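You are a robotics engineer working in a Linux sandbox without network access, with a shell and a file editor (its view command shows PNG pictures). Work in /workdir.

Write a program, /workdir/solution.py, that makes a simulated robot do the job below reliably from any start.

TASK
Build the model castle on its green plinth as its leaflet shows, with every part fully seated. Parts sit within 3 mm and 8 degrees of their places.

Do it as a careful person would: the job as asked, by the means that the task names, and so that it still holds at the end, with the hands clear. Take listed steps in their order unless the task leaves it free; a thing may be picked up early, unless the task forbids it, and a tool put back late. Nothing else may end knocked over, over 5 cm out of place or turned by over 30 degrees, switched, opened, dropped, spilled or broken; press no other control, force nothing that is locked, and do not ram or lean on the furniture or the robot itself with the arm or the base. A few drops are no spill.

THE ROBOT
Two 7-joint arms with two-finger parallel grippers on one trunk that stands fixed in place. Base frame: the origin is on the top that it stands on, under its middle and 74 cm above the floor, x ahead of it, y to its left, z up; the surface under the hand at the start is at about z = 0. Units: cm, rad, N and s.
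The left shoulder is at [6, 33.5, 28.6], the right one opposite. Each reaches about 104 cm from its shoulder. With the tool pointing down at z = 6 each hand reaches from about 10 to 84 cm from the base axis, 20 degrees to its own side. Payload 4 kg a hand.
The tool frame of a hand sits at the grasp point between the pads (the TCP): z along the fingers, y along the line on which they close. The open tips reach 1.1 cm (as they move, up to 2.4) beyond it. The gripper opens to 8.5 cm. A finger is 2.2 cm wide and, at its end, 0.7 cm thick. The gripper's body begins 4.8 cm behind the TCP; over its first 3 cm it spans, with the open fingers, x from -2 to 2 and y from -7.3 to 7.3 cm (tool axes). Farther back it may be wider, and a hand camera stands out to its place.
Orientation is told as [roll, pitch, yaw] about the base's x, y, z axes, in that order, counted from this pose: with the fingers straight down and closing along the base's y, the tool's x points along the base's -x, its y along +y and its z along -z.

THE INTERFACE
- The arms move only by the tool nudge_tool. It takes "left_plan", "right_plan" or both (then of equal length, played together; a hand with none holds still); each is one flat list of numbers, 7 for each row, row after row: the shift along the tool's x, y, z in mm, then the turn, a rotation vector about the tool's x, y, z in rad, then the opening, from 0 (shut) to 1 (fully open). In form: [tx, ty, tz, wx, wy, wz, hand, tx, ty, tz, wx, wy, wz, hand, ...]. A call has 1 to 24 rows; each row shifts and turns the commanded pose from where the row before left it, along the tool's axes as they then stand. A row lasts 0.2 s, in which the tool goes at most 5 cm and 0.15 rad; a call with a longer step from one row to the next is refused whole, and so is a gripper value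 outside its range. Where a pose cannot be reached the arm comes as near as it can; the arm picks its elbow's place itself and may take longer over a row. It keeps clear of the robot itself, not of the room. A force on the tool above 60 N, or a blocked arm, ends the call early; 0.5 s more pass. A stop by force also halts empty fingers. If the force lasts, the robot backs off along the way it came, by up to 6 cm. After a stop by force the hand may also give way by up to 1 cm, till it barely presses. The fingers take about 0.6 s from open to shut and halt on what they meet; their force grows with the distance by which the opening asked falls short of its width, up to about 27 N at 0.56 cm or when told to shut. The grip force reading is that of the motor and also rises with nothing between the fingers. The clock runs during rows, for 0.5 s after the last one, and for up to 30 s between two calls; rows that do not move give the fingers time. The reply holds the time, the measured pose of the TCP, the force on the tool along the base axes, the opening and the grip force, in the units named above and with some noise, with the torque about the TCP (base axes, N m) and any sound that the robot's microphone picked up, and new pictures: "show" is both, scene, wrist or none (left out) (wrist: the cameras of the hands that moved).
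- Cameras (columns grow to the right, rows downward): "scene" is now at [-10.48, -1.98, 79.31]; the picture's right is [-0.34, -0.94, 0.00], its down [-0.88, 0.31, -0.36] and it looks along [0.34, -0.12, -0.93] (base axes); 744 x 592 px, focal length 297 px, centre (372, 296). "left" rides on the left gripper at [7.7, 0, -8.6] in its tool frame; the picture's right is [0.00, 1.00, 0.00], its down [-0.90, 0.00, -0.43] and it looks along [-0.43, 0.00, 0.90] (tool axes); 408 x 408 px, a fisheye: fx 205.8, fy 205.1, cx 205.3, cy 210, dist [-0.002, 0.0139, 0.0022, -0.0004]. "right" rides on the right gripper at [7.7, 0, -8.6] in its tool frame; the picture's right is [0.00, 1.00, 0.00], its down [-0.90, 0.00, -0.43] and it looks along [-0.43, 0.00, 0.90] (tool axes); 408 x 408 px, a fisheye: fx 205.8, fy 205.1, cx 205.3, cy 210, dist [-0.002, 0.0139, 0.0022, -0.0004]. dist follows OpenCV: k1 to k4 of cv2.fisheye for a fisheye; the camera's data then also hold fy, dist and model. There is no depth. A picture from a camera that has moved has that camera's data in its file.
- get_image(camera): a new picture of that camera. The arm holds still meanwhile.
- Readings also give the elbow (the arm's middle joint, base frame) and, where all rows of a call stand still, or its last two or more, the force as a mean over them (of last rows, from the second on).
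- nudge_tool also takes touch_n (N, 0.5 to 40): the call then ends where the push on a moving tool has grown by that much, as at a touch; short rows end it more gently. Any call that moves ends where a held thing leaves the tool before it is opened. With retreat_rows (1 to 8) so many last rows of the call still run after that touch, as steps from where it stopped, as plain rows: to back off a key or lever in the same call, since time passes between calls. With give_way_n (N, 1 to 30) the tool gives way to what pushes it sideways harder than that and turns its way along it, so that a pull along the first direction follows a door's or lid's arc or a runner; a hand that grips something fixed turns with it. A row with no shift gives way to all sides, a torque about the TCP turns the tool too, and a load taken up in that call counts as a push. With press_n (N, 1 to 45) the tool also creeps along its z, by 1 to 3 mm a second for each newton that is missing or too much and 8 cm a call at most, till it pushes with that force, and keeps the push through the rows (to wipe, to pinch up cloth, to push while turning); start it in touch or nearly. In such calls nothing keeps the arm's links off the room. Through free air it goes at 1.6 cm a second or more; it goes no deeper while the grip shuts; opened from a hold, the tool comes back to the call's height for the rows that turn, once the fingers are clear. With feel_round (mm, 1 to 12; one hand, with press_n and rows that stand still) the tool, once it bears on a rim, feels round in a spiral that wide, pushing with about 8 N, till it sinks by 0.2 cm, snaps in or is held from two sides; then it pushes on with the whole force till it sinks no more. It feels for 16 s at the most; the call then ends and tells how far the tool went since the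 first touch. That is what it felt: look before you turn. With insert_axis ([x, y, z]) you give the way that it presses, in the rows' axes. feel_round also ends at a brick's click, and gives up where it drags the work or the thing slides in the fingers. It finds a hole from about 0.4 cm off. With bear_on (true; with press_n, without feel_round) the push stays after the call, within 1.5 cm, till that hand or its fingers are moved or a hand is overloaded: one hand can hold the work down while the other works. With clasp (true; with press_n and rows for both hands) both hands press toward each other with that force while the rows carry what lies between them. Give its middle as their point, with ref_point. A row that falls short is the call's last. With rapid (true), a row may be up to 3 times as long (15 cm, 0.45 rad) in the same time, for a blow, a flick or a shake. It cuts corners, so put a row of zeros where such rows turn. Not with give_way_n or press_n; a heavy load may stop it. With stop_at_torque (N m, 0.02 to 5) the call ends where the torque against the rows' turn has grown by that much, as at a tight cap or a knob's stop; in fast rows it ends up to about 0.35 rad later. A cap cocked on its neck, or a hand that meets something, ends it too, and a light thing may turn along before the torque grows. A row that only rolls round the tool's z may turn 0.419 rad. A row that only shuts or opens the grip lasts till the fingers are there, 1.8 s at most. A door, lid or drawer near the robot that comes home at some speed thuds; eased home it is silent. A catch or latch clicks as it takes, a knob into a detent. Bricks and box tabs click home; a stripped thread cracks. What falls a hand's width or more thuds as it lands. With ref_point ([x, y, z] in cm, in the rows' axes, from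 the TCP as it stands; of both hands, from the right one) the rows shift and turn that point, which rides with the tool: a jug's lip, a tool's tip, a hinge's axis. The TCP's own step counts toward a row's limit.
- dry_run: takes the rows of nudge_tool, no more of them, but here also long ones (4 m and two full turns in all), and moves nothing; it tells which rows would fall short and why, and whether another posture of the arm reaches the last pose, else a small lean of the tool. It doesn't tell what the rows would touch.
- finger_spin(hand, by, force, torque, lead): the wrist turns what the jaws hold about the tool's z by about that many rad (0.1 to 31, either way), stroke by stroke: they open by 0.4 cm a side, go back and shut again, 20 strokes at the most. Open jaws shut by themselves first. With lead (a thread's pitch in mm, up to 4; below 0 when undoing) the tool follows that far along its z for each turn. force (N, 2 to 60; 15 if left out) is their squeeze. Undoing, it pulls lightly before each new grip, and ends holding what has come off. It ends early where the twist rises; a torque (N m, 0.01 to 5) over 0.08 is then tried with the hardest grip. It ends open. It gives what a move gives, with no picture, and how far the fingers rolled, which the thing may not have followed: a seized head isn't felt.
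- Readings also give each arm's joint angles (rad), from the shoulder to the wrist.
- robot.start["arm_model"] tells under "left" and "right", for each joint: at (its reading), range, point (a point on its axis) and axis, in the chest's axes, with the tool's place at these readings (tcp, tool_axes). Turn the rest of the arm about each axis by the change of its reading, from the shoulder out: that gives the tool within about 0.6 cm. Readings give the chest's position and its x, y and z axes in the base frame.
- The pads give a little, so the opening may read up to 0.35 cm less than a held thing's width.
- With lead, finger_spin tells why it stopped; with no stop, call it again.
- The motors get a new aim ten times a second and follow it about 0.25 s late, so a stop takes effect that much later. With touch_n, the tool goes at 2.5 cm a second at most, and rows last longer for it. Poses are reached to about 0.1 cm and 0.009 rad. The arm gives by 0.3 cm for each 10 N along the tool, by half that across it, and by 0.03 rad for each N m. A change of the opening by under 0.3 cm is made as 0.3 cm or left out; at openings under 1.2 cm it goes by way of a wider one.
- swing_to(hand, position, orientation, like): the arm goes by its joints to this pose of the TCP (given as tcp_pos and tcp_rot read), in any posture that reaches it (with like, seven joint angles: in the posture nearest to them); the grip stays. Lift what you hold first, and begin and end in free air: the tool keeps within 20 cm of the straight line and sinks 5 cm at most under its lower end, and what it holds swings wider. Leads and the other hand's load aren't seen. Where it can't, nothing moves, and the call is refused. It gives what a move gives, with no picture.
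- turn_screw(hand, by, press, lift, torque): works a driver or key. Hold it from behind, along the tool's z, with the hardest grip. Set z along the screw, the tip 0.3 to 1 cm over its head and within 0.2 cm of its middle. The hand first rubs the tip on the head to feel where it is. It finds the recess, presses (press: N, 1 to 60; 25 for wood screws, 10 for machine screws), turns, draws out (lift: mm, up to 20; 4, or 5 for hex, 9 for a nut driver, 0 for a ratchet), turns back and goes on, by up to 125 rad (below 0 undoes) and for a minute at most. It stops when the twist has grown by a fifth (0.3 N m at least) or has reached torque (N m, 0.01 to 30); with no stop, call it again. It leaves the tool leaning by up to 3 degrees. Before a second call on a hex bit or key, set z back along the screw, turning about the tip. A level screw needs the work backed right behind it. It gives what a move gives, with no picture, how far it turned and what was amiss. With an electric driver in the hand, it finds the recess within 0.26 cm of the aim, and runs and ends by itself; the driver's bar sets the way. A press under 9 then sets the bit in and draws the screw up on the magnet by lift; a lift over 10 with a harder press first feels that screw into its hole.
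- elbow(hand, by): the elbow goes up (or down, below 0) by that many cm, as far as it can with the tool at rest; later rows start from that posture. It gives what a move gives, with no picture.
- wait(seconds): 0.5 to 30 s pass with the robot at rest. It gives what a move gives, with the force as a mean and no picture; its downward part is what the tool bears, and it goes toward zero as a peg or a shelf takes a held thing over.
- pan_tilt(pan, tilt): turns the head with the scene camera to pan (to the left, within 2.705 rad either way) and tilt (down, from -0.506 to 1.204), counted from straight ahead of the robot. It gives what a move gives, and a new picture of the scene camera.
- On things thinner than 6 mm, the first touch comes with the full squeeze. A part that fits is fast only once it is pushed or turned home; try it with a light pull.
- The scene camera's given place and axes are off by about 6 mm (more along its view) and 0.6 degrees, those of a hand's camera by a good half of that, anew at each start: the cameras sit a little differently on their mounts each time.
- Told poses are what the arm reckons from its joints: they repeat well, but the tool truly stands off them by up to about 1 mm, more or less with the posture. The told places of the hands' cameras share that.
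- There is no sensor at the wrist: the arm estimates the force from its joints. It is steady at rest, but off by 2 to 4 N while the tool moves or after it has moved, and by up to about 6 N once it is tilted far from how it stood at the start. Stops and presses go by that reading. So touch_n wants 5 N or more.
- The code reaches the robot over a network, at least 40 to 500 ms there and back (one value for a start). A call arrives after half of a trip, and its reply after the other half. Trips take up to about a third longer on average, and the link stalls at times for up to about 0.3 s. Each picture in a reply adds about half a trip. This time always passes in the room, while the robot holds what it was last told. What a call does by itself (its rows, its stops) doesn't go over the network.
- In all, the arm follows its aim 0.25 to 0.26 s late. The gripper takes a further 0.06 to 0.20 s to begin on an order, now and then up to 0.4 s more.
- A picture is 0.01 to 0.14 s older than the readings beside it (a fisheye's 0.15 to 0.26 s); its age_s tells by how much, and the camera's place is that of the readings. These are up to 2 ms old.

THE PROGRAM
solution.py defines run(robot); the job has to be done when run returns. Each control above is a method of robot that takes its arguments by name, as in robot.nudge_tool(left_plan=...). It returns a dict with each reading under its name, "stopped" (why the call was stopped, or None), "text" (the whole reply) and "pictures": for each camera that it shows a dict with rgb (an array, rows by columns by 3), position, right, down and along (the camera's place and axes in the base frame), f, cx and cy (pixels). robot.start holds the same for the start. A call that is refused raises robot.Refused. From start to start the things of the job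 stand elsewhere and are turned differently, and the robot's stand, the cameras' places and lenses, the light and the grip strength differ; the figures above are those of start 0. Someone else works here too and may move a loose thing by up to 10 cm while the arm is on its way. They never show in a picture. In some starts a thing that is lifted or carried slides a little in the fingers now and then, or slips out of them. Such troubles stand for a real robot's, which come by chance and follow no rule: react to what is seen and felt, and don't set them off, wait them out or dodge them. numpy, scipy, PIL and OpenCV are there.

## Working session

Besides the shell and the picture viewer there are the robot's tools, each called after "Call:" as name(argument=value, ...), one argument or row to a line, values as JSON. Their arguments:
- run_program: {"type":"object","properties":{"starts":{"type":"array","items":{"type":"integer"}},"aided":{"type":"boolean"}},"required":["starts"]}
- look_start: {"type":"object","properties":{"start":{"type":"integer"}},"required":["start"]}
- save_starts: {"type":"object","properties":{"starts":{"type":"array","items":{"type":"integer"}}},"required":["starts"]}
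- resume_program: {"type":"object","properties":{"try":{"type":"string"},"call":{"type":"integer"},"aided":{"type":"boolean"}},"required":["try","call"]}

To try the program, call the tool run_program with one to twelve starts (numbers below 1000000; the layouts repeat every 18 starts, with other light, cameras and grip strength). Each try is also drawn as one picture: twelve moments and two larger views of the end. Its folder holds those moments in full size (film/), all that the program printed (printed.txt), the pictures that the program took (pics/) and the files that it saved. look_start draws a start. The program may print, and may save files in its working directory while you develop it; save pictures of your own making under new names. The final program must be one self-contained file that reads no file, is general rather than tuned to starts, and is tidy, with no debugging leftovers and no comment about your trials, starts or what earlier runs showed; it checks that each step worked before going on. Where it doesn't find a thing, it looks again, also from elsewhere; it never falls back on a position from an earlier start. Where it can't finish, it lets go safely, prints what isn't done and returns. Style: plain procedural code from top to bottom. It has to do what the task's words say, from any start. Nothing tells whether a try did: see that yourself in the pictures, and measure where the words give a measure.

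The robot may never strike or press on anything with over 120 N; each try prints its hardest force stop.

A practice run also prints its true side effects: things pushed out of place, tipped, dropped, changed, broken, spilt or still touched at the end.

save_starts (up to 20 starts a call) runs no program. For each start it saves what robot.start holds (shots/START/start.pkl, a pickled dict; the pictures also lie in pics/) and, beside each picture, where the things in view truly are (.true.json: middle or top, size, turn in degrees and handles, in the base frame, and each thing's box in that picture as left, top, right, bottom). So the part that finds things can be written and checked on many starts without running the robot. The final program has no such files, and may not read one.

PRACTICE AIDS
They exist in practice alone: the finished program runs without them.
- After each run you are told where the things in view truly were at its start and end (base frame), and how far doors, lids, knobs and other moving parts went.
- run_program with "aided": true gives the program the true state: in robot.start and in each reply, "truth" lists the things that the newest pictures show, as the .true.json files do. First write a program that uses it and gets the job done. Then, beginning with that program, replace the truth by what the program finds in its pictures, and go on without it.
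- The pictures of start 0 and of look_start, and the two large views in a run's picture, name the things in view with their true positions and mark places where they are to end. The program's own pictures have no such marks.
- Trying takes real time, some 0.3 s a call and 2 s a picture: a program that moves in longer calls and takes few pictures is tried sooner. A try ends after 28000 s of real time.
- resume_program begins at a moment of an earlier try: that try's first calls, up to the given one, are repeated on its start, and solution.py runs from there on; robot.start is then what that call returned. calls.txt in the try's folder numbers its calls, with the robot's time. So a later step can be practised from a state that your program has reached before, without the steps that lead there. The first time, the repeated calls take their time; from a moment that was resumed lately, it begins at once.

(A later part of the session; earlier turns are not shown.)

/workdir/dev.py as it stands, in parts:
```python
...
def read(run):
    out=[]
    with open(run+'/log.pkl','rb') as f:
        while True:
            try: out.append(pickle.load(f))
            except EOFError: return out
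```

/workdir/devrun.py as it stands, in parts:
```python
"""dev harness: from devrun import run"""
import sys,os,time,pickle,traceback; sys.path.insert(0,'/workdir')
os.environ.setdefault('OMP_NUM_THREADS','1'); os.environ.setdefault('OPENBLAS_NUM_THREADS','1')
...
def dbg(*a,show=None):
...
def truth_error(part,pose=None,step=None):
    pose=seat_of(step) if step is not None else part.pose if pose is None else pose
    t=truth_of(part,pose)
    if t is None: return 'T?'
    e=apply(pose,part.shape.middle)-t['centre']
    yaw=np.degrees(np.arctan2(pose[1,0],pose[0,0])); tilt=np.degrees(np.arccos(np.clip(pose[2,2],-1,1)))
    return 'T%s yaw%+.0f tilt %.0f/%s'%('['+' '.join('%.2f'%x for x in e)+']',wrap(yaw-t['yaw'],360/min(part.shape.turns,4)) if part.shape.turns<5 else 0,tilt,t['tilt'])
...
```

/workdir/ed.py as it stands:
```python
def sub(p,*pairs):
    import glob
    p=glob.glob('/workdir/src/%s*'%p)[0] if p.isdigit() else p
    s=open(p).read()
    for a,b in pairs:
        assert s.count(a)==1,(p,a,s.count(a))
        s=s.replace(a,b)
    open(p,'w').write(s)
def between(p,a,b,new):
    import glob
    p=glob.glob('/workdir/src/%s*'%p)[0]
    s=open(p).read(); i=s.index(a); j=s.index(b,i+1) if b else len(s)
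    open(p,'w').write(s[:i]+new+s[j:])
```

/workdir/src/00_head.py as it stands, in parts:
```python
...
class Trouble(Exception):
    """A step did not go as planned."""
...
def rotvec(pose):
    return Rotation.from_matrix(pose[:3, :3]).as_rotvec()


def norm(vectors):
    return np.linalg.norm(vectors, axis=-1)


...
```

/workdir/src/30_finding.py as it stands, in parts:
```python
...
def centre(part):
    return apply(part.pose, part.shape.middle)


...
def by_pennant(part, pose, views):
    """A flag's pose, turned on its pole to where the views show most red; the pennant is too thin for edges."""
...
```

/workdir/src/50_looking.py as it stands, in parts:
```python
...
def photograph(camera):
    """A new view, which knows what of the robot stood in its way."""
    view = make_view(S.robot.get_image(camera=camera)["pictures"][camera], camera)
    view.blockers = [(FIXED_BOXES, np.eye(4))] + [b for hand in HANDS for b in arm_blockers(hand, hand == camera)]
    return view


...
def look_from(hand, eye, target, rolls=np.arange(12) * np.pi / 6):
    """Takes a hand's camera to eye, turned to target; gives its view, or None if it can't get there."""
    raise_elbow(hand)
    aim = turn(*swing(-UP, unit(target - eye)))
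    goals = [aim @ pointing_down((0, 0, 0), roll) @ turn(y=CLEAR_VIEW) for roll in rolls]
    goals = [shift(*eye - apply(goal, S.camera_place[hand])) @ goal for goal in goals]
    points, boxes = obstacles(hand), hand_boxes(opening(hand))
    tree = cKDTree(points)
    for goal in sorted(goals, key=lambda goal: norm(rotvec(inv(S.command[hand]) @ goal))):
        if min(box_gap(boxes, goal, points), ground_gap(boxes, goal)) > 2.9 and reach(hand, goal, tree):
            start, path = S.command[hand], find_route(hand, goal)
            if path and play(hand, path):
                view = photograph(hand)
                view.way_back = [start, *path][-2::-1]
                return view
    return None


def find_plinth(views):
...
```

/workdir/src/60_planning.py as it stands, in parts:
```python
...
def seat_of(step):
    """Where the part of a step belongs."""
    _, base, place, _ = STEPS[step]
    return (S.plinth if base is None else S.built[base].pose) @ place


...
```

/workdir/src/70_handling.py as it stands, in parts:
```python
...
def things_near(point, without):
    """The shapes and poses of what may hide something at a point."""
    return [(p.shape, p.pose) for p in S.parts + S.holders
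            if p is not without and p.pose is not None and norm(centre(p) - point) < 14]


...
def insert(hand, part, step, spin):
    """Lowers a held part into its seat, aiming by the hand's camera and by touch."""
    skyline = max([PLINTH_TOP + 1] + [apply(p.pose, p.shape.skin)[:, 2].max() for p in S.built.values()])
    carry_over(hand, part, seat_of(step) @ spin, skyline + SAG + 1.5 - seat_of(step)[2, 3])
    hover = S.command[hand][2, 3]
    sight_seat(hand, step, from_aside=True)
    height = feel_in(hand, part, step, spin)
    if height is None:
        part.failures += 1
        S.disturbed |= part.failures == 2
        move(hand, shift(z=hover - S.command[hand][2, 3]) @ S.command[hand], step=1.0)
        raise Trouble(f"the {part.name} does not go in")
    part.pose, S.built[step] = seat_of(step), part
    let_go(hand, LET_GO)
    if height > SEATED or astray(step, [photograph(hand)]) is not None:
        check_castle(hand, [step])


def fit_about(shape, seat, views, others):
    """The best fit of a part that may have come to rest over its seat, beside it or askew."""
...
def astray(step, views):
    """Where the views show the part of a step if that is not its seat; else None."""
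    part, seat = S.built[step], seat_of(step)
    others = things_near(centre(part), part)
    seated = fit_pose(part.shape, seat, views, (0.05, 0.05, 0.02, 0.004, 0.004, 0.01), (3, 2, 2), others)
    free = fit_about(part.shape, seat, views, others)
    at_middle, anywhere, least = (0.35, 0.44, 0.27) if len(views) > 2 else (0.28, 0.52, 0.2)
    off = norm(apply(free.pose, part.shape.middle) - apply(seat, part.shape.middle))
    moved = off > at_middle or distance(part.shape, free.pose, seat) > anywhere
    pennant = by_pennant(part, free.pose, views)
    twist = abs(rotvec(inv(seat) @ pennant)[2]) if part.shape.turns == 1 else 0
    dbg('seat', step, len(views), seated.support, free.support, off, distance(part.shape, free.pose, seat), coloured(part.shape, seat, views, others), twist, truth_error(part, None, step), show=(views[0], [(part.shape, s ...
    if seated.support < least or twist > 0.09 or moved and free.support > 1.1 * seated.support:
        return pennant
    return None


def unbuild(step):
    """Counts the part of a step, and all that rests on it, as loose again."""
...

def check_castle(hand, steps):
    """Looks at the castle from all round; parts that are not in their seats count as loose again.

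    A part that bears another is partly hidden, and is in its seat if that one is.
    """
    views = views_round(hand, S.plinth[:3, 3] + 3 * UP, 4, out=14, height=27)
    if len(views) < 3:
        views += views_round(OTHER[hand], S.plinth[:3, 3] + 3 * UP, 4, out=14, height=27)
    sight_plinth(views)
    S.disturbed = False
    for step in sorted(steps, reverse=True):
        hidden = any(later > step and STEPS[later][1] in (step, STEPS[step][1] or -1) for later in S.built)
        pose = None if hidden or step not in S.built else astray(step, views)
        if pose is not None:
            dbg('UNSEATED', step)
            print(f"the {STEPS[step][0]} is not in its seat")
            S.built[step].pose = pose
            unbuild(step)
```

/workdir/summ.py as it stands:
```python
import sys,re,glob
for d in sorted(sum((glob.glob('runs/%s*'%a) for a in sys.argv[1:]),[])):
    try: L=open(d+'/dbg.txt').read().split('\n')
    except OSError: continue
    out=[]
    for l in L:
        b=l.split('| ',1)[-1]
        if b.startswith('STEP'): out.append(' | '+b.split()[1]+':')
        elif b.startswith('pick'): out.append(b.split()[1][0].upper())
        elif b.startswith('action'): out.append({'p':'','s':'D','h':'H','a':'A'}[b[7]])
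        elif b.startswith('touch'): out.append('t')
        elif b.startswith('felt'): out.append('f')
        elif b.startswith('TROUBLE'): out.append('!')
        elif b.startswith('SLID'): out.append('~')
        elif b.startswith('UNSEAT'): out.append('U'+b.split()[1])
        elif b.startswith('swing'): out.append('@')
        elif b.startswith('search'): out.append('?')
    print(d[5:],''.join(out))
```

```bash
cd /workdir; cp -r src src_bak9; cat > e1.py <<'EOF'
from ed import *
sub('70',
("""    if height > SEATED or astray(step, [photograph(hand)]) is not None:
        check_castle(hand, [step])
""","""    view = photograph(hand)
    askew = part.name == "flag" and astray(step, [view], most_twist=0.085, only_twist=True)
    if height > SEATED or astray(step, [view]) is not None:
        check_castle(hand, [step])
"""))
EOF
python3 - <<'EOF'
import sys; sys.path.insert(0,'/workdir')
from ed import *
sub('70',
("""    if height > SEATED or astray(step, [photograph(hand)]) is not None:
        check_castle(hand, [step])
""","""    view = photograph(hand)
    if part.name == "flag":
        check_pennant(step, view)
    if height > SEATED or astray(step, [view]) is not None:
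        check_castle(hand, [step])
"""),
("twist > 0.09 or moved","twist > 0.16 or moved"),
("""def check_castle(hand, steps):""","""def check_pennant(step, view):
    \"\"\"A flag may roll as the pads shut on it; the view from right over it shows best where it points.\"\"\"
    part, seat = S.built[step], seat_of(step)
    pose = by_pennant(part, fit_about(part.shape, seat, [view], things_near(centre(part), part)).pose, [view])
    dbg('pennant', np.degrees(rotvec(inv(seat) @ pose)[2]), truth_error(part, None, step))
    if abs(rotvec(inv(seat) @ pose)[2]) > 0.09:
        part.pose = pose
        unbuild(step)
        raise Trouble("the pennant points askew")


def check_castle(hand, steps):"""))
EOF
rm e1.py; python3 -c "
import devrun"; cat solution.py; cat scen.json
```

```text
import sys; sys.path.insert(0,'/workdir')
from devrun import run
{}
```

```bash
cd /workdir; grep -n "check_pennant\|twist > " src/70_handling.py; diff -r src src_bak9 | head -40; cat solution.py scen.json
```

```text
512:        check_pennant(step, view)
539:    if seated.support < least or twist > 0.16 or moved and free.support > 1.1 * seated.support:
553:def check_pennant(step, view):
diff -r src/70_handling.py src_bak9/70_handling.py
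510,513c510
<     view = photograph(hand)
<     if part.name == "flag":
<         check_pennant(step, view)
<     if height > SEATED or astray(step, [view]) is not None:
---
>     if height > SEATED or astray(step, [photograph(hand)]) is not None:
539c536
<     if seated.support < least or twist > 0.16 or moved and free.support > 1.1 * seated.support:
---
>     if seated.support < least or twist > 0.09 or moved and free.support > 1.1 * seated.support:
551,561d547
< 
< 
< def check_pennant(step, view):
<     """A flag may roll as the pads shut on it; the view from right over it shows best where it points."""
<     part, seat = S.built[step], seat_of(step)
<     pose = by_pennant(part, fit_about(part.shape, seat, [view], things_near(centre(part), part)).pose, [view])
<     dbg('pennant', np.degrees(rotvec(inv(seat) @ pose)[2]), truth_error(part, None, step))
<     if abs(rotvec(inv(seat) @ pose)[2]) > 0.09:
<         part.pose = pose
<         unbuild(step)
<         raise Trouble("the pennant points askew")
import sys; sys.path.insert(0,'/workdir')
from devrun import run
{}
```

Call:
run_program(
  starts=[216,217,218,219,220,221],
  aided=true,
)

```text
start 216: the program ran to its end; ended at 2135 s after 814 calls; force stops 0; side effects: none; picture: runs/029_start216/film.png
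truly, at the start (base frame, cm): long castle wall middle [41.5, -30.0, 3.2], turned -90.0 degrees; short castle wall middle [20.4, -21.3, 3.2], turned 90.0 degrees; short castle wall middle [25.7, -27.8, 3.2], turned -34.0 degrees; castle gate middle [41.0, 13.0, 4.2], turned -90.0 degrees; portcullis middle [32.5, -28.5, 4.6], turned -90.0 degrees; gatehouse top middle [47.5, 31.3, 1.3], turned 172.0 degrees; grey tower foot middle [17.1, 30.2, 2.7], turned 0.0 degrees; white turret middle [35.4, 18.0, 3.1], turned -49.0 degrees; blue turret roof middle [33.1, 28.8, 3.0], turned 164.0 degrees; grey tower foot middle [45.3, -0.2, 3.1], turned 40.0 degrees; white turret middle [47.5, 20.2, 3.1], turned -174.0 degrees; blue turret roof middle [27.0, 18.6, 3.0], turned 171.0 degrees; castle keep middle [34.2, -35.6, 5.0], turned 18.0 degrees; keep battlement middle [27.7, -47.7, 2.0], turned -159.0 degrees; red flag middle [41.5, -43.5, 3.5], turned -90.0 degrees; castle leaflet middle [62.8, -11.0, 13.3], turned -90.0 degrees
truly, at the end (base frame, cm): long castle wall middle [35.6, -8.5, 3.9], turned 90.0 degrees; short castle wall middle [32.1, -16.5, 3.9], turned 0.0 degrees; short castle wall middle [32.0, -0.5, 3.9], turned -180.0 degrees; castle gate middle [26.9, -8.5, 4.9], turned -90.0 degrees; portcullis middle [27.0, -8.4, 5.3], turned 90.0 degrees; gatehouse top middle [27.0, -8.4, 8.4], turned -90.0 degrees; grey tower foot middle [27.0, -16.5, 4.4], turned 16.0 degrees; white turret middle [27.0, -0.5, 8.0], turned -140.0 degrees; blue turret roof middle [27.0, -16.4, 11.5], turned 76.0 degrees; grey tower foot middle [26.9, -0.5, 4.4], turned 118.0 degrees; white turret middle [26.9, -16.4, 8.0], turned 102.0 degrees; blue turret roof middle [27.0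, -0.4, 11.5], turned 127.0 degrees; castle keep middle [31.7, -8.5, 5.7], turned -180.0 degrees; keep battlement middle [31.7, -8.5, 10.4], turned 90.0 degrees; red flag middle [31.6, -9.6, 12.9], turned -91.0 degrees
tower foot: the tower foot has slid in the right hand
tower foot: the right hand did not get there: no way
turret: the turret has slipped out of the left hand
roof: the roof has slid in the right hand
roof: the roof has slipped out of the left hand
The castle is built.
built 15 calls 814 real 2316

start 217: the program ran to its end; ended at 1934 s after 802 calls; force stops 0; side effects: none; picture: runs/029_start217/film.png
truly, at the start (base frame, cm): long castle wall middle [41.5, -25.0, 3.2], turned -90.0 degrees; short castle wall middle [19.9, -11.3, 3.2], turned -64.0 degrees; short castle wall middle [30.7, -30.3, 3.2], turned -52.0 degrees; castle gate middle [41.0, 18.0, 4.2], turned -90.0 degrees; portcullis middle [32.5, -23.5, 4.6], turned -90.0 degrees; gatehouse top middle [42.6, 33.4, 2.5], turned 17.0 degrees; grey tower foot middle [16.7, -2.6, 2.8], turned 152.0 degrees; white turret middle [15.5, 6.0, 2.6], turned -100.0 degrees; blue turret roof middle [35.4, 22.3, 3.0], turned 73.0 degrees; grey tower foot middle [45.2, 3.6, 3.1], turned 47.0 degrees; white turret middle [56.7, 26.5, 2.2], turned 121.0 degrees; blue turret roof middle [26.2, 35.6, 2.8], turned 149.0 degrees; castle keep middle [21.5, -30.1, 5.0], turned 12.0 degrees; keep battlement middle [32.1, -40.7, 2.3], turned 98.0 degrees; red flag middle [41.5, -38.5, 3.5], turned -90.0 degrees; castle plinth middle [30.5, -3.5, 2.0], turned -90.0 degrees
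truly, at the end (base frame, cm): long castle wall middle [35.6, -3.4, 3.9], turned 90.0 degrees; short castle wall middle [32.1, -11.4, 3.9], turned -180.0 degrees; short castle wall middle [32.1, 4.5, 3.9], turned -180.0 degrees; castle gate middle [26.9, -3.4, 4.9], turned -90.0 degrees; portcullis middle [26.9, -3.4, 5.3], turned 90.0 degrees; gatehouse top middle [26.9, -3.4, 8.4], turned -90.0 degrees; grey tower foot middle [26.9, 4.6, 4.4], turned -58.0 degrees; white turret middle [26.9, 4.6, 8.0], turned 168.0 degrees; blue turret roof middle [27.0, 4.7, 11.5], turned -14.0 degrees; grey tower foot middle [26.9, -11.4, 4.4], turned 127.0 degrees; white turret middle [27.0, -11.4, 8.0], turned -169.0 degrees; blue turret roof middle [27.0, -11.4, 11.5], turned 109.0 degrees; castle keep middle [31.7, -3.5, 5.7], turned 90.0 degrees; keep battlement middle [31.7, -3.5, 10.4], turned 90.0 degrees; red flag middle [31.7, -4.5, 12.9], turned -91.0 degrees
short wall: the short wall has slid in the left hand
turret: the turret has slipped out of the left hand
roof: the roof has slid in the left hand
flag: the flag has slipped out of the right hand
flag: the pennant points askew
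The castle is built.
built 15 calls 802 real 2170

start 218: the program ran to its end; ended at 1794 s after 755 calls; force stops 0; side effects: none; picture: runs/029_start218/film.png
truly, at the start (base frame, cm): long castle wall middle [45.8, -7.1, 3.2], turned -83.0 degrees; short castle wall middle [16.3, -36.2, 2.8], turned 22.0 degrees; short castle wall middle [18.5, -10.5, 3.2], turned -12.0 degrees; castle gate middle [41.0, 23.0, 4.2], turned -90.0 degrees; portcullis middle [32.5, -18.5, 4.6], turned -90.0 degrees; gatehouse top middle [43.4, 41.2, 2.1], turned 135.0 degrees; grey tower foot middle [16.7, -3.3, 2.8], turned 52.0 degrees; white turret middle [18.7, 27.3, 3.1], turned -131.0 degrees; blue turret roof middle [22.1, 36.5, 3.0], turned 89.0 degrees; grey tower foot middle [46.2, 21.3, 3.1], turned 12.0 degrees; white turret middle [35.4, 27.2, 3.1], turned -56.0 degrees; blue turret roof middle [35.7, 40.8, 2.7], turned -87.0 degrees; castle keep middle [12.8, -19.2, 2.0], turned 51.0 degrees; keep battlement middle [29.5, -37.2, 2.1], turned 94.0 degrees; red flag middle [41.5, -33.6, 3.5], turned -90.0 degrees; castle leaflet middle [62.0, 1.4, 13.3], turned -93.0 degrees
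truly, at the end (base frame, cm): long castle wall middle [35.6, 1.4, 3.9], turned 90.0 degrees; short castle wall middle [32.0, -6.5, 3.9], turned 180.0 degrees; short castle wall middle [32.2, 9.5, 3.9], turned 180.0 degrees; castle gate middle [26.9, 1.6, 4.9], turned -90.0 degrees; portcullis middle [26.9, 1.5, 5.3], turned 90.0 degrees; gatehouse top middle [27.0, 1.5, 8.4], turned -90.0 degrees; grey tower foot middle [26.9, -6.5, 4.4], turned -39.0 degrees; white turret middle [26.9, -6.5, 8.0], turned 112.0 degrees; blue turret roof middle [26.9, 9.5, 11.5], turned -31.0 degrees; grey tower foot middle [27.0, 9.5, 4.4], turned -39.0 degrees; white turret middle [26.9, 9.5, 8.0], turned -146.0 degrees; blue turret roof middle [26.9, -6.5, 11.5], turned 110.0 degrees; castle keep middle [31.7, 1.5, 5.7], turned 0.0 degrees; keep battlement middle [31.7, 1.5, 10.4], turned 0.0 degrees; red flag middle [31.7, 0.5, 12.9], turned -87.0 degrees
the long wall is not in its seat
the short wall is not in its seat
long wall: the plinth is not where it was seen
The castle is built.
built 15 calls 755 real 2036

start 219: the program ran to its end; ended at 2250 s after 963 calls; force stops 0; side effects: none; picture: runs/029_start219/film.png
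truly, at the start (base frame, cm): long castle wall middle [51.4, -15.2, 0.6], turned -90.0 degrees; short castle wall middle [16.5, -4.2, 2.3], turned 103.0 degrees; short castle wall middle [33.9, -39.7, 0.6], turned -6.0 degrees; castle gate middle [41.0, 23.0, 4.2], turned -90.0 degrees; portcullis middle [32.5, -18.5, 4.6], turned -90.0 degrees; gatehouse top middle [50.6, 39.5, 1.3], turned 105.0 degrees; grey tower foot middle [40.8, 40.7, 2.8], turned -124.0 degrees; white turret middle [15.9, 29.0, 2.7], turned 23.0 degrees; blue turret roof middle [20.8, 39.1, 3.0], turned -54.0 degrees; grey tower foot middle [45.3, 10.3, 3.1], turned -105.0 degrees; white turret middle [18.4, 10.3, 3.1], turned -17.0 degrees; blue turret roof middle [31.5, 35.3, 3.0], turned -90.0 degrees; castle keep middle [23.4, -43.2, 2.0], turned 7.0 degrees; keep battlement middle [49.6, -31.2, 2.1], turned -157.0 degrees; red flag middle [41.5, -33.5, 3.5], turned -90.0 degrees; castle leaflet middle [63.4, 1.2, 13.3], turned -89.0 degrees
truly, at the end (base frame, cm): long castle wall middle [35.6, 1.5, 3.9], turned -90.0 degrees; short castle wall middle [32.1, 9.5, 3.9], turned 0.0 degrees; short castle wall middle [32.1, -6.5, 3.9], turned 0.0 degrees; castle gate middle [26.9, 1.5, 4.9], turned -90.0 degrees; portcullis middle [26.9, 1.5, 5.3], turned 90.0 degrees; gatehouse top middle [26.9, 1.6, 8.4], turned 90.0 degrees; grey tower foot middle [26.9, -6.5, 4.4], turned 148.0 degrees; white turret middle [27.0, -6.5, 8.0], turned 110.0 degrees; blue turret roof middle [27.0, 9.6, 11.5], turned 65.0 degrees; grey tower foot middle [26.9, 9.5, 4.4], turned -142.0 degrees; white turret middle [27.0, 9.5, 8.0], turned -104.0 degrees; blue turret roof middle [27.0, -6.5, 11.5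], turned 105.0 degrees; castle keep middle [31.7, 1.5, 5.7], turned -90.0 degrees; keep battlement middle [31.8, 1.5, 10.4], turned 180.0 degrees; red flag middle [31.9, 0.4, 12.9], turned -88.0 degrees
gatehouse top: the gatehouse top has slipped out of the right hand
tower foot: the tower foot is not where it was seen
tower foot: the tower foot has slid in the left hand
turret: the right hand did not get there: out of reach
turret: the right hand did not get hold of the turret
turret: the right hand did not get there: no way
roof: the roof has slipped out of the right hand
the flag is not in its seat
flag: the flag has slid in the left hand
The castle is built.
built 15 calls 963 real 2490

start 220: the program ran to its end; ended at 1725 s after 763 calls; force stops 0; side effects: none; picture: runs/029_start220/film.png
truly, at the start (base frame, cm): long castle wall middle [42.3, -8.3, 3.2], turned -153.0 degrees; short castle wall middle [15.9, 11.8, 2.8], turned 3.0 degrees; short castle wall middle [38.4, -18.0, 3.2], turned -149.0 degrees; castle gate middle [41.0, 33.0, 4.2], turned -90.0 degrees; portcullis middle [32.5, -8.5, 4.6], turned -90.0 degrees; gatehouse top middle [32.2, 37.0, 2.5], turned -42.0 degrees; grey tower foot middle [18.7, 27.3, 3.1], turned -51.0 degrees; white turret middle [21.3, 37.5, 3.1], turned -144.0 degrees; blue turret roof middle [24.4, 49.4, 3.0], turned 82.0 degrees; grey tower foot middle [43.2, 17.8, 3.1], turned 129.0 degrees; white turret middle [48.5, 40.7, 3.1], turned -55.0 degrees; blue turret roof middle [33.0, 49.3, 3.0], turned 67.0 degrees; castle keep middle [24.2, -25.5, 5.0], turned 165.0 degrees; keep battlement middle [47.6, -20.2, 2.3], turned -21.0 degrees; red flag middle [41.5, -23.5, 3.5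], turned -90.0 degrees; castle leaflet middle [64.3, 6.8, 13.3], turned -90.0 degrees
truly, at the end (base frame, cm): long castle wall middle [35.6, 11.5, 3.9], turned 90.0 degrees; short castle wall middle [32.1, 19.5, 3.9], turned 0.0 degrees; short castle wall middle [32.1, 3.5, 3.9], turned 180.0 degrees; castle gate middle [26.9, 11.6, 4.9], turned 90.0 degrees; portcullis middle [26.9, 11.6, 5.3], turned 90.0 degrees; gatehouse top middle [26.9, 11.6, 8.4], turned -90.0 degrees; grey tower foot middle [26.9, 3.5, 4.4], turned 60.0 degrees; white turret middle [26.9, 19.6, 8.0], turned 126.0 degrees; blue turret roof middle [26.9, 3.5, 11.5], turned 66.0 degrees; grey tower foot middle [26.9, 19.5, 4.4], turned 41.0 degrees; white turret middle [26.9, 3.5, 8.0], turned -144.0 degrees; blue turret roof middle [27.0, 19.6, 11.5], turned -22.0 degrees; castle keep middle [31.7, 11.5, 5.7], turned -90.0 degrees; keep battlement middle [31.6, 11.5, 10.4], turned -180.0 degrees; red flag middle [31.6, 10.4, 12.9], turned -90.0 degrees
tower foot: the right hand did not get there: no way
tower foot: the tower foot has slipped out of the right hand
battlement: the battlement has slipped out of the right hand
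flag: the pennant points askew
The castle is built.
built 15 calls 763 real 1913

start 221: the program ran to its end; ended at 1812 s after 742 calls; force stops 0; side effects: none; picture: runs/029_start221/film.png
truly, at the start (base frame, cm): long castle wall middle [47.9, -17.8, 3.2], turned 88.0 degrees; short castle wall middle [18.6, -11.9, 3.2], turned 152.0 degrees; short castle wall middle [17.3, -41.5, 2.3], turned -78.0 degrees; castle gate middle [41.0, 18.0, 4.2], turned -90.0 degrees; portcullis middle [32.5, -23.5, 4.6], turned -90.0 degrees; gatehouse top middle [36.1, 28.4, 2.5], turned 75.0 degrees; grey tower foot middle [15.4, 8.6, 2.6], turned 155.0 degrees; white turret middle [19.4, 21.1, 3.1], turned 150.0 degrees; blue turret roof middle [16.3, 30.9, 2.6], turned -136.0 degrees; grey tower foot middle [33.3, 12.6, 3.1], turned -41.0 degrees; white turret middle [48.4, 28.1, 3.1], turned -6.0 degrees; blue turret roof middle [34.9, 21.1, 3.0], turned -169.0 degrees; castle keep middle [21.4, -32.0, 5.0], turned 61.0 degrees; keep battlement middle [36.8, -42.7, 2.0], turned 71.0 degrees; red flag middle [41.5, -38.5, 3.5], turned -90.0 degrees; castle leaflet middle [63.2, -10.1, 13.3], turned -93.0 degrees
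truly, at the end (base frame, cm): long castle wall middle [35.6, -3.5, 3.9], turned -90.0 degrees; short castle wall middle [32.2, 4.5, 3.9], turned 0.0 degrees; short castle wall middle [32.2, -11.5, 3.9], turned 180.0 degrees; castle gate middle [26.9, -3.5, 4.9], turned -90.0 degrees; portcullis middle [27.0, -3.5, 5.3], turned 90.0 degrees; gatehouse top middle [27.0, -3.5, 8.4], turned -90.0 degrees; grey tower foot middle [26.9, 4.5, 4.4], turned -47.0 degrees; white turret middle [26.9, 4.5, 8.0], turned 62.0 degrees; blue turret roof middle [26.8, -11.4, 11.5], turned -42.0 degrees; grey tower foot middle [26.9, -11.5, 4.4], turned -99.0 degrees; white turret middle [26.9, -11.5, 8.0], turned -95.0 degrees; blue turret roof middle [26.9, 4.5, 11.5], turned 104.0 degrees; castle keep middle [31.8, -3.5, 5.7], turned 180.0 degrees; keep battlement middle [31.7, -3.4, 10.4], turned 0.0 degrees; red flag middle [31.7, -4.5, 12.9], turned -95.0 degrees
keep: the keep has slid in the left hand
gatehouse top: the gatehouse top has slipped out of the left hand
roof: the right hand did not get there: no way
roof: the right hand did not get there: out of reach
battlement: the battlement does not go in
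The castle is built.
built 15 calls 742 real 1925
```

```bash
cd /workdir; python3 summ.py 029; grep -h "pennant " runs/029_*/dbg.txt | grep -v TROUBLE; echo; grep -n "UNSEAT\|TROUBLE\|PUSHED" runs/029_start218/dbg.txt | cut -c1-150; awk '/STEP 2 /{f=1} /STEP 3 /{f=0} f' runs/029_start218/dbg.txt | cut -c1-170 | head -70
```

```text
029_start216 @@@ | 0:Lt | 1:Lt | 2:Rt | 3:Rt | 4:Lt | 5:Rt | 6:LDRt | 7:R~!DRt | 8:R!R@D!D!D!D!D!D!DLt | 9:Lt | 10:L!?L@t | 11:R~!AL!?Lt | 12:Lt | 13:Rt | 14:Rt
029_start217 @@@@ | 0:Lt | 1:L~!DRt | 2:Rt | 3:Lt | 4:Lt | 5:Rtt | 6:Lt | 7:Lt | 8:Lt | 9:LH!?Rt | 10:LDRt | 11:L~!AL@t | 12:Lt | 13:R@t | 14:R!?RHt!Rt
029_start218 @@@@ | 0:Lt | 1:L@t | 2:Rt | 3:LDRt | 4:Lt | 5:Rt | 6:L@t | 7:Lt | 8:Lt | 9:Lt | 10:Rt | 11:R@@t | 12:Lt | 13:Rt | 14:RtU2U0@?LttRH@@DL!t
029_start219 @@@@ | 0:Lt | 1:RHt | 2:RHt | 3:LH@t | 4:Lt | 5:Rt | 6:LHD!?Lt | 7:L!?Lt | 8:L~!t | 9:R~t | 10:R!?R!?@R!R@t | 11:R!@?Rt | 12:Lt | 13:Rt | 14:RtU14L~!t
029_start220 @@@@ | 0:Rt | 1:Rt | 2:Rt | 3:Lt | 4:Lt | 5:Rt | 6:Lt | 7:Rt | 8:R!@!?LDLt | 9:Rt | 10:@Lt | 11:Lt | 12:Lt | 13:R!?R!?Rt | 14:Rt!Lt
029_start221 @@@@ | 0:Lt | 1:RDLt | 2:Rt | 3:L~!t | 4:Lt | 5:Rt | 6:L!?L@t | 7:Rt | 8:Lt | 9:Rt | 10:Lt | 11:Lt | 12:R@!R!?RDLt | 13:Rt!~t | 14:Rt
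 802 2277 | pennant -0.78 T[0.07 0.17 -0.05] yaw+1 tilt 0/1
 753 2015 | pennant -7.48 T[0.05 0.17 -0.05] yaw+7 tilt 0/4
 790 2134 | pennant 0.55 T[0.09 0.13 -0.05] yaw+1 tilt 0/2
 581 1523 | pennant 2.93 T[0.00 0.07 -0.06] yaw-3 tilt 0/1
 881 2246 | pennant 2.83 T[-0.07 0.19 -0.08] yaw-2 tilt 0/4
 939 2430 | pennant 3.49 T[-0.05 0.10 -0.08] yaw-2 tilt 0/4
 711 1792 | pennant -7.36 T[0.12 0.11 -0.06] yaw+7 tilt 0/3
 742 1862 | pennant 0.56 T[-0.02 0.14 -0.05] yaw-0 tilt 0/1
 719 1877 | pennant -5.02 T[0.14 0.13 -0.08] yaw+5 tilt 0/4

287: 591 1545 | UNSEATED 2
290: 591 1546 | UNSEATED 0
350: 717 1907 | TROUBLE the plinth is not where it was seen
 175  487 | STEP 2 long wall
 175  488 | elbow left [0.83 0.63 -0.57 1.89 0.86 0.82 1.21]
 184  505 | recheck long wall 0.70 0.71 0.51 [0.025 0.038 -0.041] T[-0.01 -0.01 0.02] yaw-0 tilt 0/0
 184  506 | inspected long wall 3 0.70 0.50 [0.018 -0.003 -0.018] T[0.01 -0.02 0.00] yaw+0 tilt 0/0
 184  507 | pick right place 1.20 0.22 0.60 0.00 0.00
 185  509 | elbow right [1.63 0.59 0.69 2.02 0.39 0.64 -0.77]
 188  513 | before grip 0.63 0.65 [-0.10 0.09 0.00] T[-0.09 0.07 0.00] yaw-0 tilt 0/0 <ov9>
 191  517 | closed 0.05 False 1.20 1.20 (0.90 1.00 -0.40)
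 192  519 | action place
 195  530 | hold long wall 0.53 0.56 0.26 [0.035 0.026 -0.014] T[0.06 -0.05 0.03] yaw-0 tilt 0/0 <ov10>
 195  530 | plinth 0.66 [-0.08 0.06 0.01] -1.57 
 198  537 | hold long wall 0.53 0.55 0.26 [0.06 0.03 0.01] T[0.02 -0.01 0.03] yaw+0 tilt 0/0 <ov11>
 198  537 | plinth 0.68 [0.005 -0.029 0.007] -1.94 
 200  542 | touch 0 [-0.022 0.006 -0.008] (0.70 -0.50 0.30) True T[-0.02 0.01 -0.00] yaw-0 tilt 0/0
 203  545 | seat 2 1 0.57 0.59 0.07 0.12 0.66 0 T[-0.02 0.01 -0.00] yaw-0 tilt 0/0 <ov12>
```

```bash
cd /workdir; sed -n 276,365p runs/029_start218/dbg.txt | grep -v "elbow" | cut -c1-175
```

```text
 576 1510 | base 0.32 [-0.16 -0.06 0.00]
 578 1519 | touch 0 [0.032 -0.048 0.035] (-0.10 -1.00 0.80) True T[0.00 0.07 -0.16] yaw-3 tilt 0/0
 581 1523 | pennant 2.93 T[0.00 0.07 -0.06] yaw-3 tilt 0/1
 581 1523 | seat 14 1 0.37 0.42 0.13 0.15 1.32 0.05 T[0.00 0.07 -0.06] yaw-3 tilt 0/1 <ov64>
 591 1542 | plinth 0.45 [-0.22 0.00 -0.00] -0.29 
 591 1542 | seat 14 4 0.46 0.56 0.30 0.27 1.18 0.07 T[-0.22 0.07 -0.07] yaw-3 tilt 0/1 <ov65>
 591 1543 | seat 12 4 0.51 0.53 0.08 0.14 0.96 0 T[-0.04 0.09 -0.02] yaw+0 tilt 0/0 <ov66>
 591 1543 | seat 11 4 0.55 0.56 0.04 0.10 0.97 0 T[0.02 0.06 -0.02] yaw+0 tilt 0/0 <ov67>
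 591 1544 | seat 6 4 0.47 0.49 0.16 0.19 0.62 0 T[-0.20 0.01 -0.07] yaw-0 tilt 0/0 <ov68>
 591 1545 | seat 2 4 0.16 0.23 0.46 0.93 0.04 0 T[-4.44 0.13 1.68] yaw-0 tilt 0/108 <ov69>
 591 1545 | UNSEATED 2
 591 1546 | seat 1 4 0.38 0.39 0.01 0.04 0.40 0 T[0.02 0.05 -0.02] yaw-0 tilt 0/0 <ov70>
 591 1546 | seat 0 4 0.33 0.44 0.32 0.71 0.44 0 T[0.10 0.05 -0.32] yaw-1 tilt 0/8 <ov71>
 591 1546 | UNSEATED 0
 600 1578 | recheck short wall 0.71 0.72 0.62 [-0.02 0.07 -0.05] T[0.02 -0.03 -0.02] yaw-1 tilt 7/8
 600 1578 | recheck long wall 0.70 0.25 0.24 [0.00 0.00 0.10] T[-4.84 0.12 1.91] yaw+0 tilt 11/108
 600 1578 | inspected short wall 3 0.71 0.61 [-0.01 0.07 -0.05] T[0.01 0.05 -0.07] yaw-0 tilt 8/8
 609 1595 | plinth 0.49 [0.059 -0.021 0.011] 0.77 
 609 1596 | seat 14 4 0.42 0.50 0.26 0.32 1.17 0.03 T[-0.16 0.05 -0.05] yaw-3 tilt 0/1 <ov72>
 609 1596 | seat 12 4 0.51 0.52 0.05 0.31 0.95 0 T[0.02 0.06 -0.00] yaw+0 tilt 0/0 <ov73>
 609 1597 | seat 11 4 0.52 0.54 0.11 0.13 0.95 0 T[0.07 0.04 -0.01] yaw+0 tilt 0/0 <ov74>
 609 1598 | seat 6 4 0.47 0.48 0.12 0.14 0.57 0 T[-0.14 -0.02 -0.05] yaw-0 tilt 0/0 <ov75>
 609 1598 | seat 1 4 0.40 0.41 0.02 0.15 0.39 0 T[0.08 0.03 -0.00] yaw-0 tilt 0/0 <ov76>
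 610 1603 | swing right [1.04 0.16 0.58 1.86 -0.10 1.15 0.13] [0.55 0.15 0.00 1.85 0.00 1.14 0.00]
 627 1631 | recheck short wall 0.71 0.66 0.53 [0.031 -0.029 0.031] T[0.01 0.05 -0.07] yaw-0 tilt 8/8
 627 1635 | search 1 ((long wall 0.71 [39.98 1.36 2.10] T[-0.02 -0.04 -0.10] yaw-0 tilt 107/108))
 637 1664 | recheck short wall 0.71 0.70 0.56 [0.029 -0.021 -0.023] T[0.01 0.05 -0.07] yaw-0 tilt 8/8
 637 1664 | recheck long wall 0.71 0.75 0.56 [0.022 -0.006 0.050] T[-0.02 -0.04 -0.10] yaw-0 tilt 107/108
 637 1665 | inspected short wall 3 0.69 0.57 [0.017 -0.012 -0.009] T[0.03 0.04 -0.08] yaw-0 tilt 8/8
 637 1668 | pick left place 1.20 0.29 0.60 0.26 0.40
 641 1675 | before grip 0.63 0.45 [-0.08 -0.07 0.00] T[-0.05 -0.03 -0.08] yaw-1 tilt 8/8 <ov77>
 644 1681 | closed 0.04 False 1.20 1.20 (-1.80 -2.20 -0.40)
 645 1685 | action place
 647 1692 | hold short wall 0.52 0.55 0.26 [-0.14 0.02 -0.00] T[-0.11 -0.06 -0.09] yaw-0 tilt 0/0 <ov78>
 647 1692 | plinth 0.56 [0.10 -0.04 -0.00] 1.07 
 651 1704 | hold short wall 0.51 0.57 2.72 [-0.18 0.04 -0.00] T[-0.20 -0.07 -0.13] yaw-0 tilt 0/0 <ov79>
 651 1704 | plinth 0.69 [-0.09 -0.07 0.00] -1.30 
 653 1709 | touch 0 [0.06 -0.07 0.51] (-0.90 -2.20 0.80) True T[-0.24 0.02 -0.61] yaw-0 tilt 0/0
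 654 1714 | pressed 0.51 (-2.60 -0.70 12.60) T[-0.24 0.02 -0.61] yaw-0 tilt 0/0
 656 1718 | hold short wall 0.55 0.57 2.67 [-0.06 0.02 0.00] T[-0.06 0.01 0.01] yaw+0 tilt 0/0 <ov80>
 656 1718 | plinth 0.70 [0.014 -0.004 -0.002] 0.10 
 658 1725 | touch 1 [-0.06 -0.00 0.47] (-1.20 -1.20 -0.80) True T[-0.03 0.01 -0.51] yaw-0 tilt 0/0
 659 1729 | pressed -0.02 (-3.90 1.10 15.40) T[-0.03 -0.09 -0.01] yaw-0 tilt 0/0
 662 1735 | seat 0 1 0.65 0.67 0.35 0.39 0.44 0 T[-0.03 -0.09 -0.01] yaw-0 tilt 0/0 <ov81>
 671 1757 | recheck long wall 0.71 0.75 0.54 [-0.05 0.05 0.09] T[-0.02 -0.04 -0.10] yaw-0 tilt 107/108
 671 1759 | inspected long wall 3 0.71 0.52 [-0.03 0.03 0.09] T[-0.05 -0.02 -0.01] yaw-0 tilt 108/108
 671 1761 | pick right hand over 4.60 0.73 0.35 1.57 0.32
 674 1766 | before grip 0.56 0.78 [0.009 0.016 0.004] T[-0.04 0.00 -0.01] yaw-0 tilt 108/108 <ov82>
 677 1773 | closed 0.08 False 4.60 4.60 (0.60 -1.40 1.90)
 678 1777 | action hand over
 679 1781 | swing right [0.87 0.15 0.38 1.85 -0.07 1.15 0.09] [0.55 0.15 0.00 1.85 0.00 1.14 0.00]
 684 1798 | swing left [0.86 0.15 0.36 1.86 -0.06 1.14 0.07] [0.55 0.15 0.00 1.85 0.00 1.14 0.00]
 688 1809 | measured 0.12 0.59 0.59 T[-0.06 0.04 0.09] yaw-0 tilt 52/52 T[-0.00 0.10 0.05] yaw-0 tilt 52/52 <ov83>
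 688 1809 | offered T[-0.00 0.09 0.06] yaw-0 tilt 53/52 <ov84>
 691 1816 | closed 0.05 False 1.20 1.20 (-0.90 -3.30 0.60)
 696 1829 | action set down
 707 1868 | recheck long wall 0.71 0.82 0.60 [0.045 0.020 -0.029] T[-0.02 -0.04 0.00] yaw+0 tilt 0/0
 707 1868 | inspected long wall 3 0.82 0.60 [0.047 0.013 -0.000] T[0.03 -0.03 -0.00] yaw+0 tilt 0/0
 707 1875 | pick left place 1.20 0.45 0.60 0.26 0.26
 710 1882 | before grip 0.62 0.78 [0.006 0.042 0.001] T[0.03 0.01 0.00] yaw+0 tilt 0/0 <ov85>
 713 1887 | closed 0.12 False 1.20 1.20 (0.10 -1.50 1.00)
 714 1890 | action place
 717 1906 | hold long wall 0.66 0.66 0.09 [0.01 0.07 -0.00] T[0.04 -0.10 0.00] yaw+0 tilt 0/0 <ov86>
 717 1907 | plinth 0.20 [0.02 0.07 0.00] 0.99 
 717 1907 | TROUBLE the plinth is not where it was seen
 729 1945 | plinth 0.60 [-0.04 0.09 -0.01] -0.46 
 729 1946 | seat 14 4 0.41 0.49 0.22 0.26 1.16 0.05 T[-0.18 0.03 -0.06] yaw-3 tilt 0/1 <ov87>
 729 1946 | seat 12 4 0.53 0.54 0.03 0.04 0.97 0 T[-0.00 0.04 -0.01] yaw+0 tilt 0/0 <ov88>
 729 1947 | seat 11 4 0.53 0.54 0.10 0.16 0.95 0 T[0.06 0.02 -0.02] yaw+0 tilt 0/0 <ov89>
 729 1948 | seat 6 4 0.47 0.48 0.13 0.13 0.61 0 T[-0.16 0.06 -0.06] yaw-0 tilt 0/0 <ov90>
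 729 1948 | seat 1 4 0.38 0.39 0.08 0.11 0.40 0 T[0.06 0.01 -0.01] yaw-0 tilt 0/0 <ov91>
 729 1949 | seat 0 4 0.41 0.42 0.09 0.16 0.40 0 T[-0.06 0.00 -0.02] yaw-0 tilt 0/0 <ov92>
 729 1949 | action place
 733 1970 | hold long wall 0.65 0.64 0.05 [0.029 0.043 -0.001] T[0.07 -0.05 0.03] yaw-0 tilt 0/0 <ov93>
 733 1971 | plinth 0.25 [-0.09 -0.05 -0.00] 0.13 
 737 1985 | hold long wall 0.61 0.61 0.07 [0.007 0.049 -0.004] T[0.06 -0.10 0.01] yaw-0 tilt 0/0 <ov94>
 737 1985 | plinth 0.65 [0.19 -0.01 0.00] -1.78 
 739 1993 | touch 0 [0.047 0.005 0.032] (-0.30 -0.90 0.80) True T[0.10 0.02 -0.02] yaw-0 tilt 0/0
 742 1999 | seat 2 1 0.64 0.64 0.08 0.15 0.65 0 T[0.10 0.02 -0.02] yaw-0 tilt 0/0 <ov95>
```

```bash
cd /workdir; awk '/STEP 8 /{f=1} /STEP 9 /{f=0} f' runs/029_start216/dbg.txt | grep -v elbow | cut -c1-175 | head -50
```

```text
 414 1114 | STEP 8 tower foot
 420 1145 | recheck tower foot 0.69 0.77 0.58 [-0.017 0.054 0.023] T[0.01 0.03 0.04] yaw+0 tilt 13/14
 420 1146 | inspected tower foot 2 0.72 0.52 [0.056 -0.018 -0.059] T[0.07 0.01 -0.02] yaw+0 tilt 14/14
 420 1159 | pick right set down 4.40 0.20 0.60 0.26 0.01
 422 1172 | TROUBLE the right hand did not get there: no way
 429 1207 | recheck tower foot 0.72 0.77 0.59 [-0.11 0.03 0.06] T[0.07 0.01 -0.02] yaw+0 tilt 14/14
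 429 1207 | inspected tower foot 2 0.74 0.55 [-0.040 0.020 -0.009] T[0.03 0.03 -0.03] yaw+0 tilt 14/14
 429 1219 | pick right set down 4.40 0.20 0.60 0.26 0.07
 432 1232 | swing right [0.87 0.15 0.37 1.86 -0.06 1.14 0.07] [0.55 0.15 0.00 1.85 0.00 1.14 0.00]
 435 1237 | before grip 0.54 0.55 [-0.07 0.00 0.00] T[-0.04 0.03 -0.03] yaw+0 tilt 14/14 <ov39>
 438 1242 | closed 0.11 False 4.40 4.40 (0.20 0.70 1.20)
 439 1246 | action set down
 440 1248 | TROUBLE the right hand did not get there: no way
 442 1252 | action set down
 443 1254 | TROUBLE the right hand did not get there: no way
 445 1257 | action set down
 446 1259 | TROUBLE the right hand did not get there: no way
 448 1262 | action set down
 449 1265 | TROUBLE the right hand did not get there: no way
 451 1268 | action set down
 452 1270 | TROUBLE the right hand did not get there: no way
 454 1273 | action set down
 455 1276 | TROUBLE the right hand did not get there: no way
 457 1279 | action set down
 471 1325 | recheck tower foot 0.74 0.70 0.48 [0.02 0.03 -0.07] T[0.02 0.03 0.00] yaw+0 tilt 0/0
 471 1325 | recheck turret 0.65 0.60 0.36 [-0.028 0.060 0.025] T[0.03 0.02 0.06] yaw+0 tilt 1/0
 471 1325 | recheck roof 0.87 0.86 0.58 [-0.012 0.005 -0.033] T[0.02 0.03 0.03] yaw+0 tilt 0/0
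 471 1325 | inspected tower foot 3 0.70 0.48 [0.054 -0.011 0.000] T[0.08 0.02 0.00] yaw+0 tilt 0/0
 471 1326 | pick left place 4.40 0.33 0.60 0.00 0.00
 474 1331 | before grip 0.45 0.79 [-0.015 0.025 0.002] T[0.06 0.04 0.00] yaw+0 tilt 0/0 <ov40>
 477 1336 | closed 0.08 False 4.40 4.40 (-2.50 1.90 2.30)
 478 1339 | action place
 481 1353 | hold tower foot 0.43 0.49 0.63 [-0.047 0.031 -0.005] T[-0.02 0.07 -0.03] yaw+0 tilt 0/0 <ov41>
 481 1353 | plinth 0.50 [-0.006 0.042 0.000] -1.08 
 484 1361 | hold tower foot 0.35 0.47 1.35 [0.001 0.002 -0.001] T[0.08 0.01 0.00] yaw+0 tilt 0/1 <ov42>
 484 1361 | plinth 0.55 [0.07 -0.02 -0.00] -0.53 
 486 1367 | touch 0 [-0.009 0.007 0.009] (0.10 3.10 5.40) False T[0.06 0.06 -0.00] yaw+0 tilt 0/0
 489 1373 | seat 8 1 0.41 0.49 0.21 0.33 0.54 0 T[0.06 0.06 -0.00] yaw+0 tilt 0/0 <ov43>
```

```bash
cd /workdir; cat > t23.py <<'EOF'
"""when did a built part move: t23.py RUN name"""
import sys,glob,dev,numpy as np
d=glob.glob('runs/%s*'%sys.argv[1])[0]; L=dev.read(d); last=None; prev=0
for n,(name,kw,r) in enumerate(L):
    for t in r.get('truth',[]):
        if sys.argv[2] in t['name'] and name in('get_image','pan_tilt'):
            c=np.array(t['centre'])
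            if last is None or np.linalg.norm(c-last)>.25: print(prev,'->',n,t['centre'],t['tilt'])
            last=c; prev=n
EOF
python3 t23.py 029_start218 long
```

```text
0 -> 1 [45.8, -7.1, 3.2] 0
188 -> 195 [35.6, 1.6, 12.5] 0
195 -> 198 [35.6, 1.6, 5.2] 0
198 -> 203 [35.6, 1.5, 3.9] 0
216 -> 229 [39.9, 1.4, 2.2] 108
674 -> 687 [32.1, -15.6, 21.9] 52
688 -> 703 [30.7, 21.6, 3.2] 0
710 -> 717 [35.6, 1.5, 21.8] 0
717 -> 722 [41.4, 32.8, 58.3] 13
729 -> 733 [35.7, 1.6, 21.8] 0
733 -> 737 [35.5, 1.5, 5.2] 0
737 -> 742 [35.6, 1.4, 3.9] 0
```

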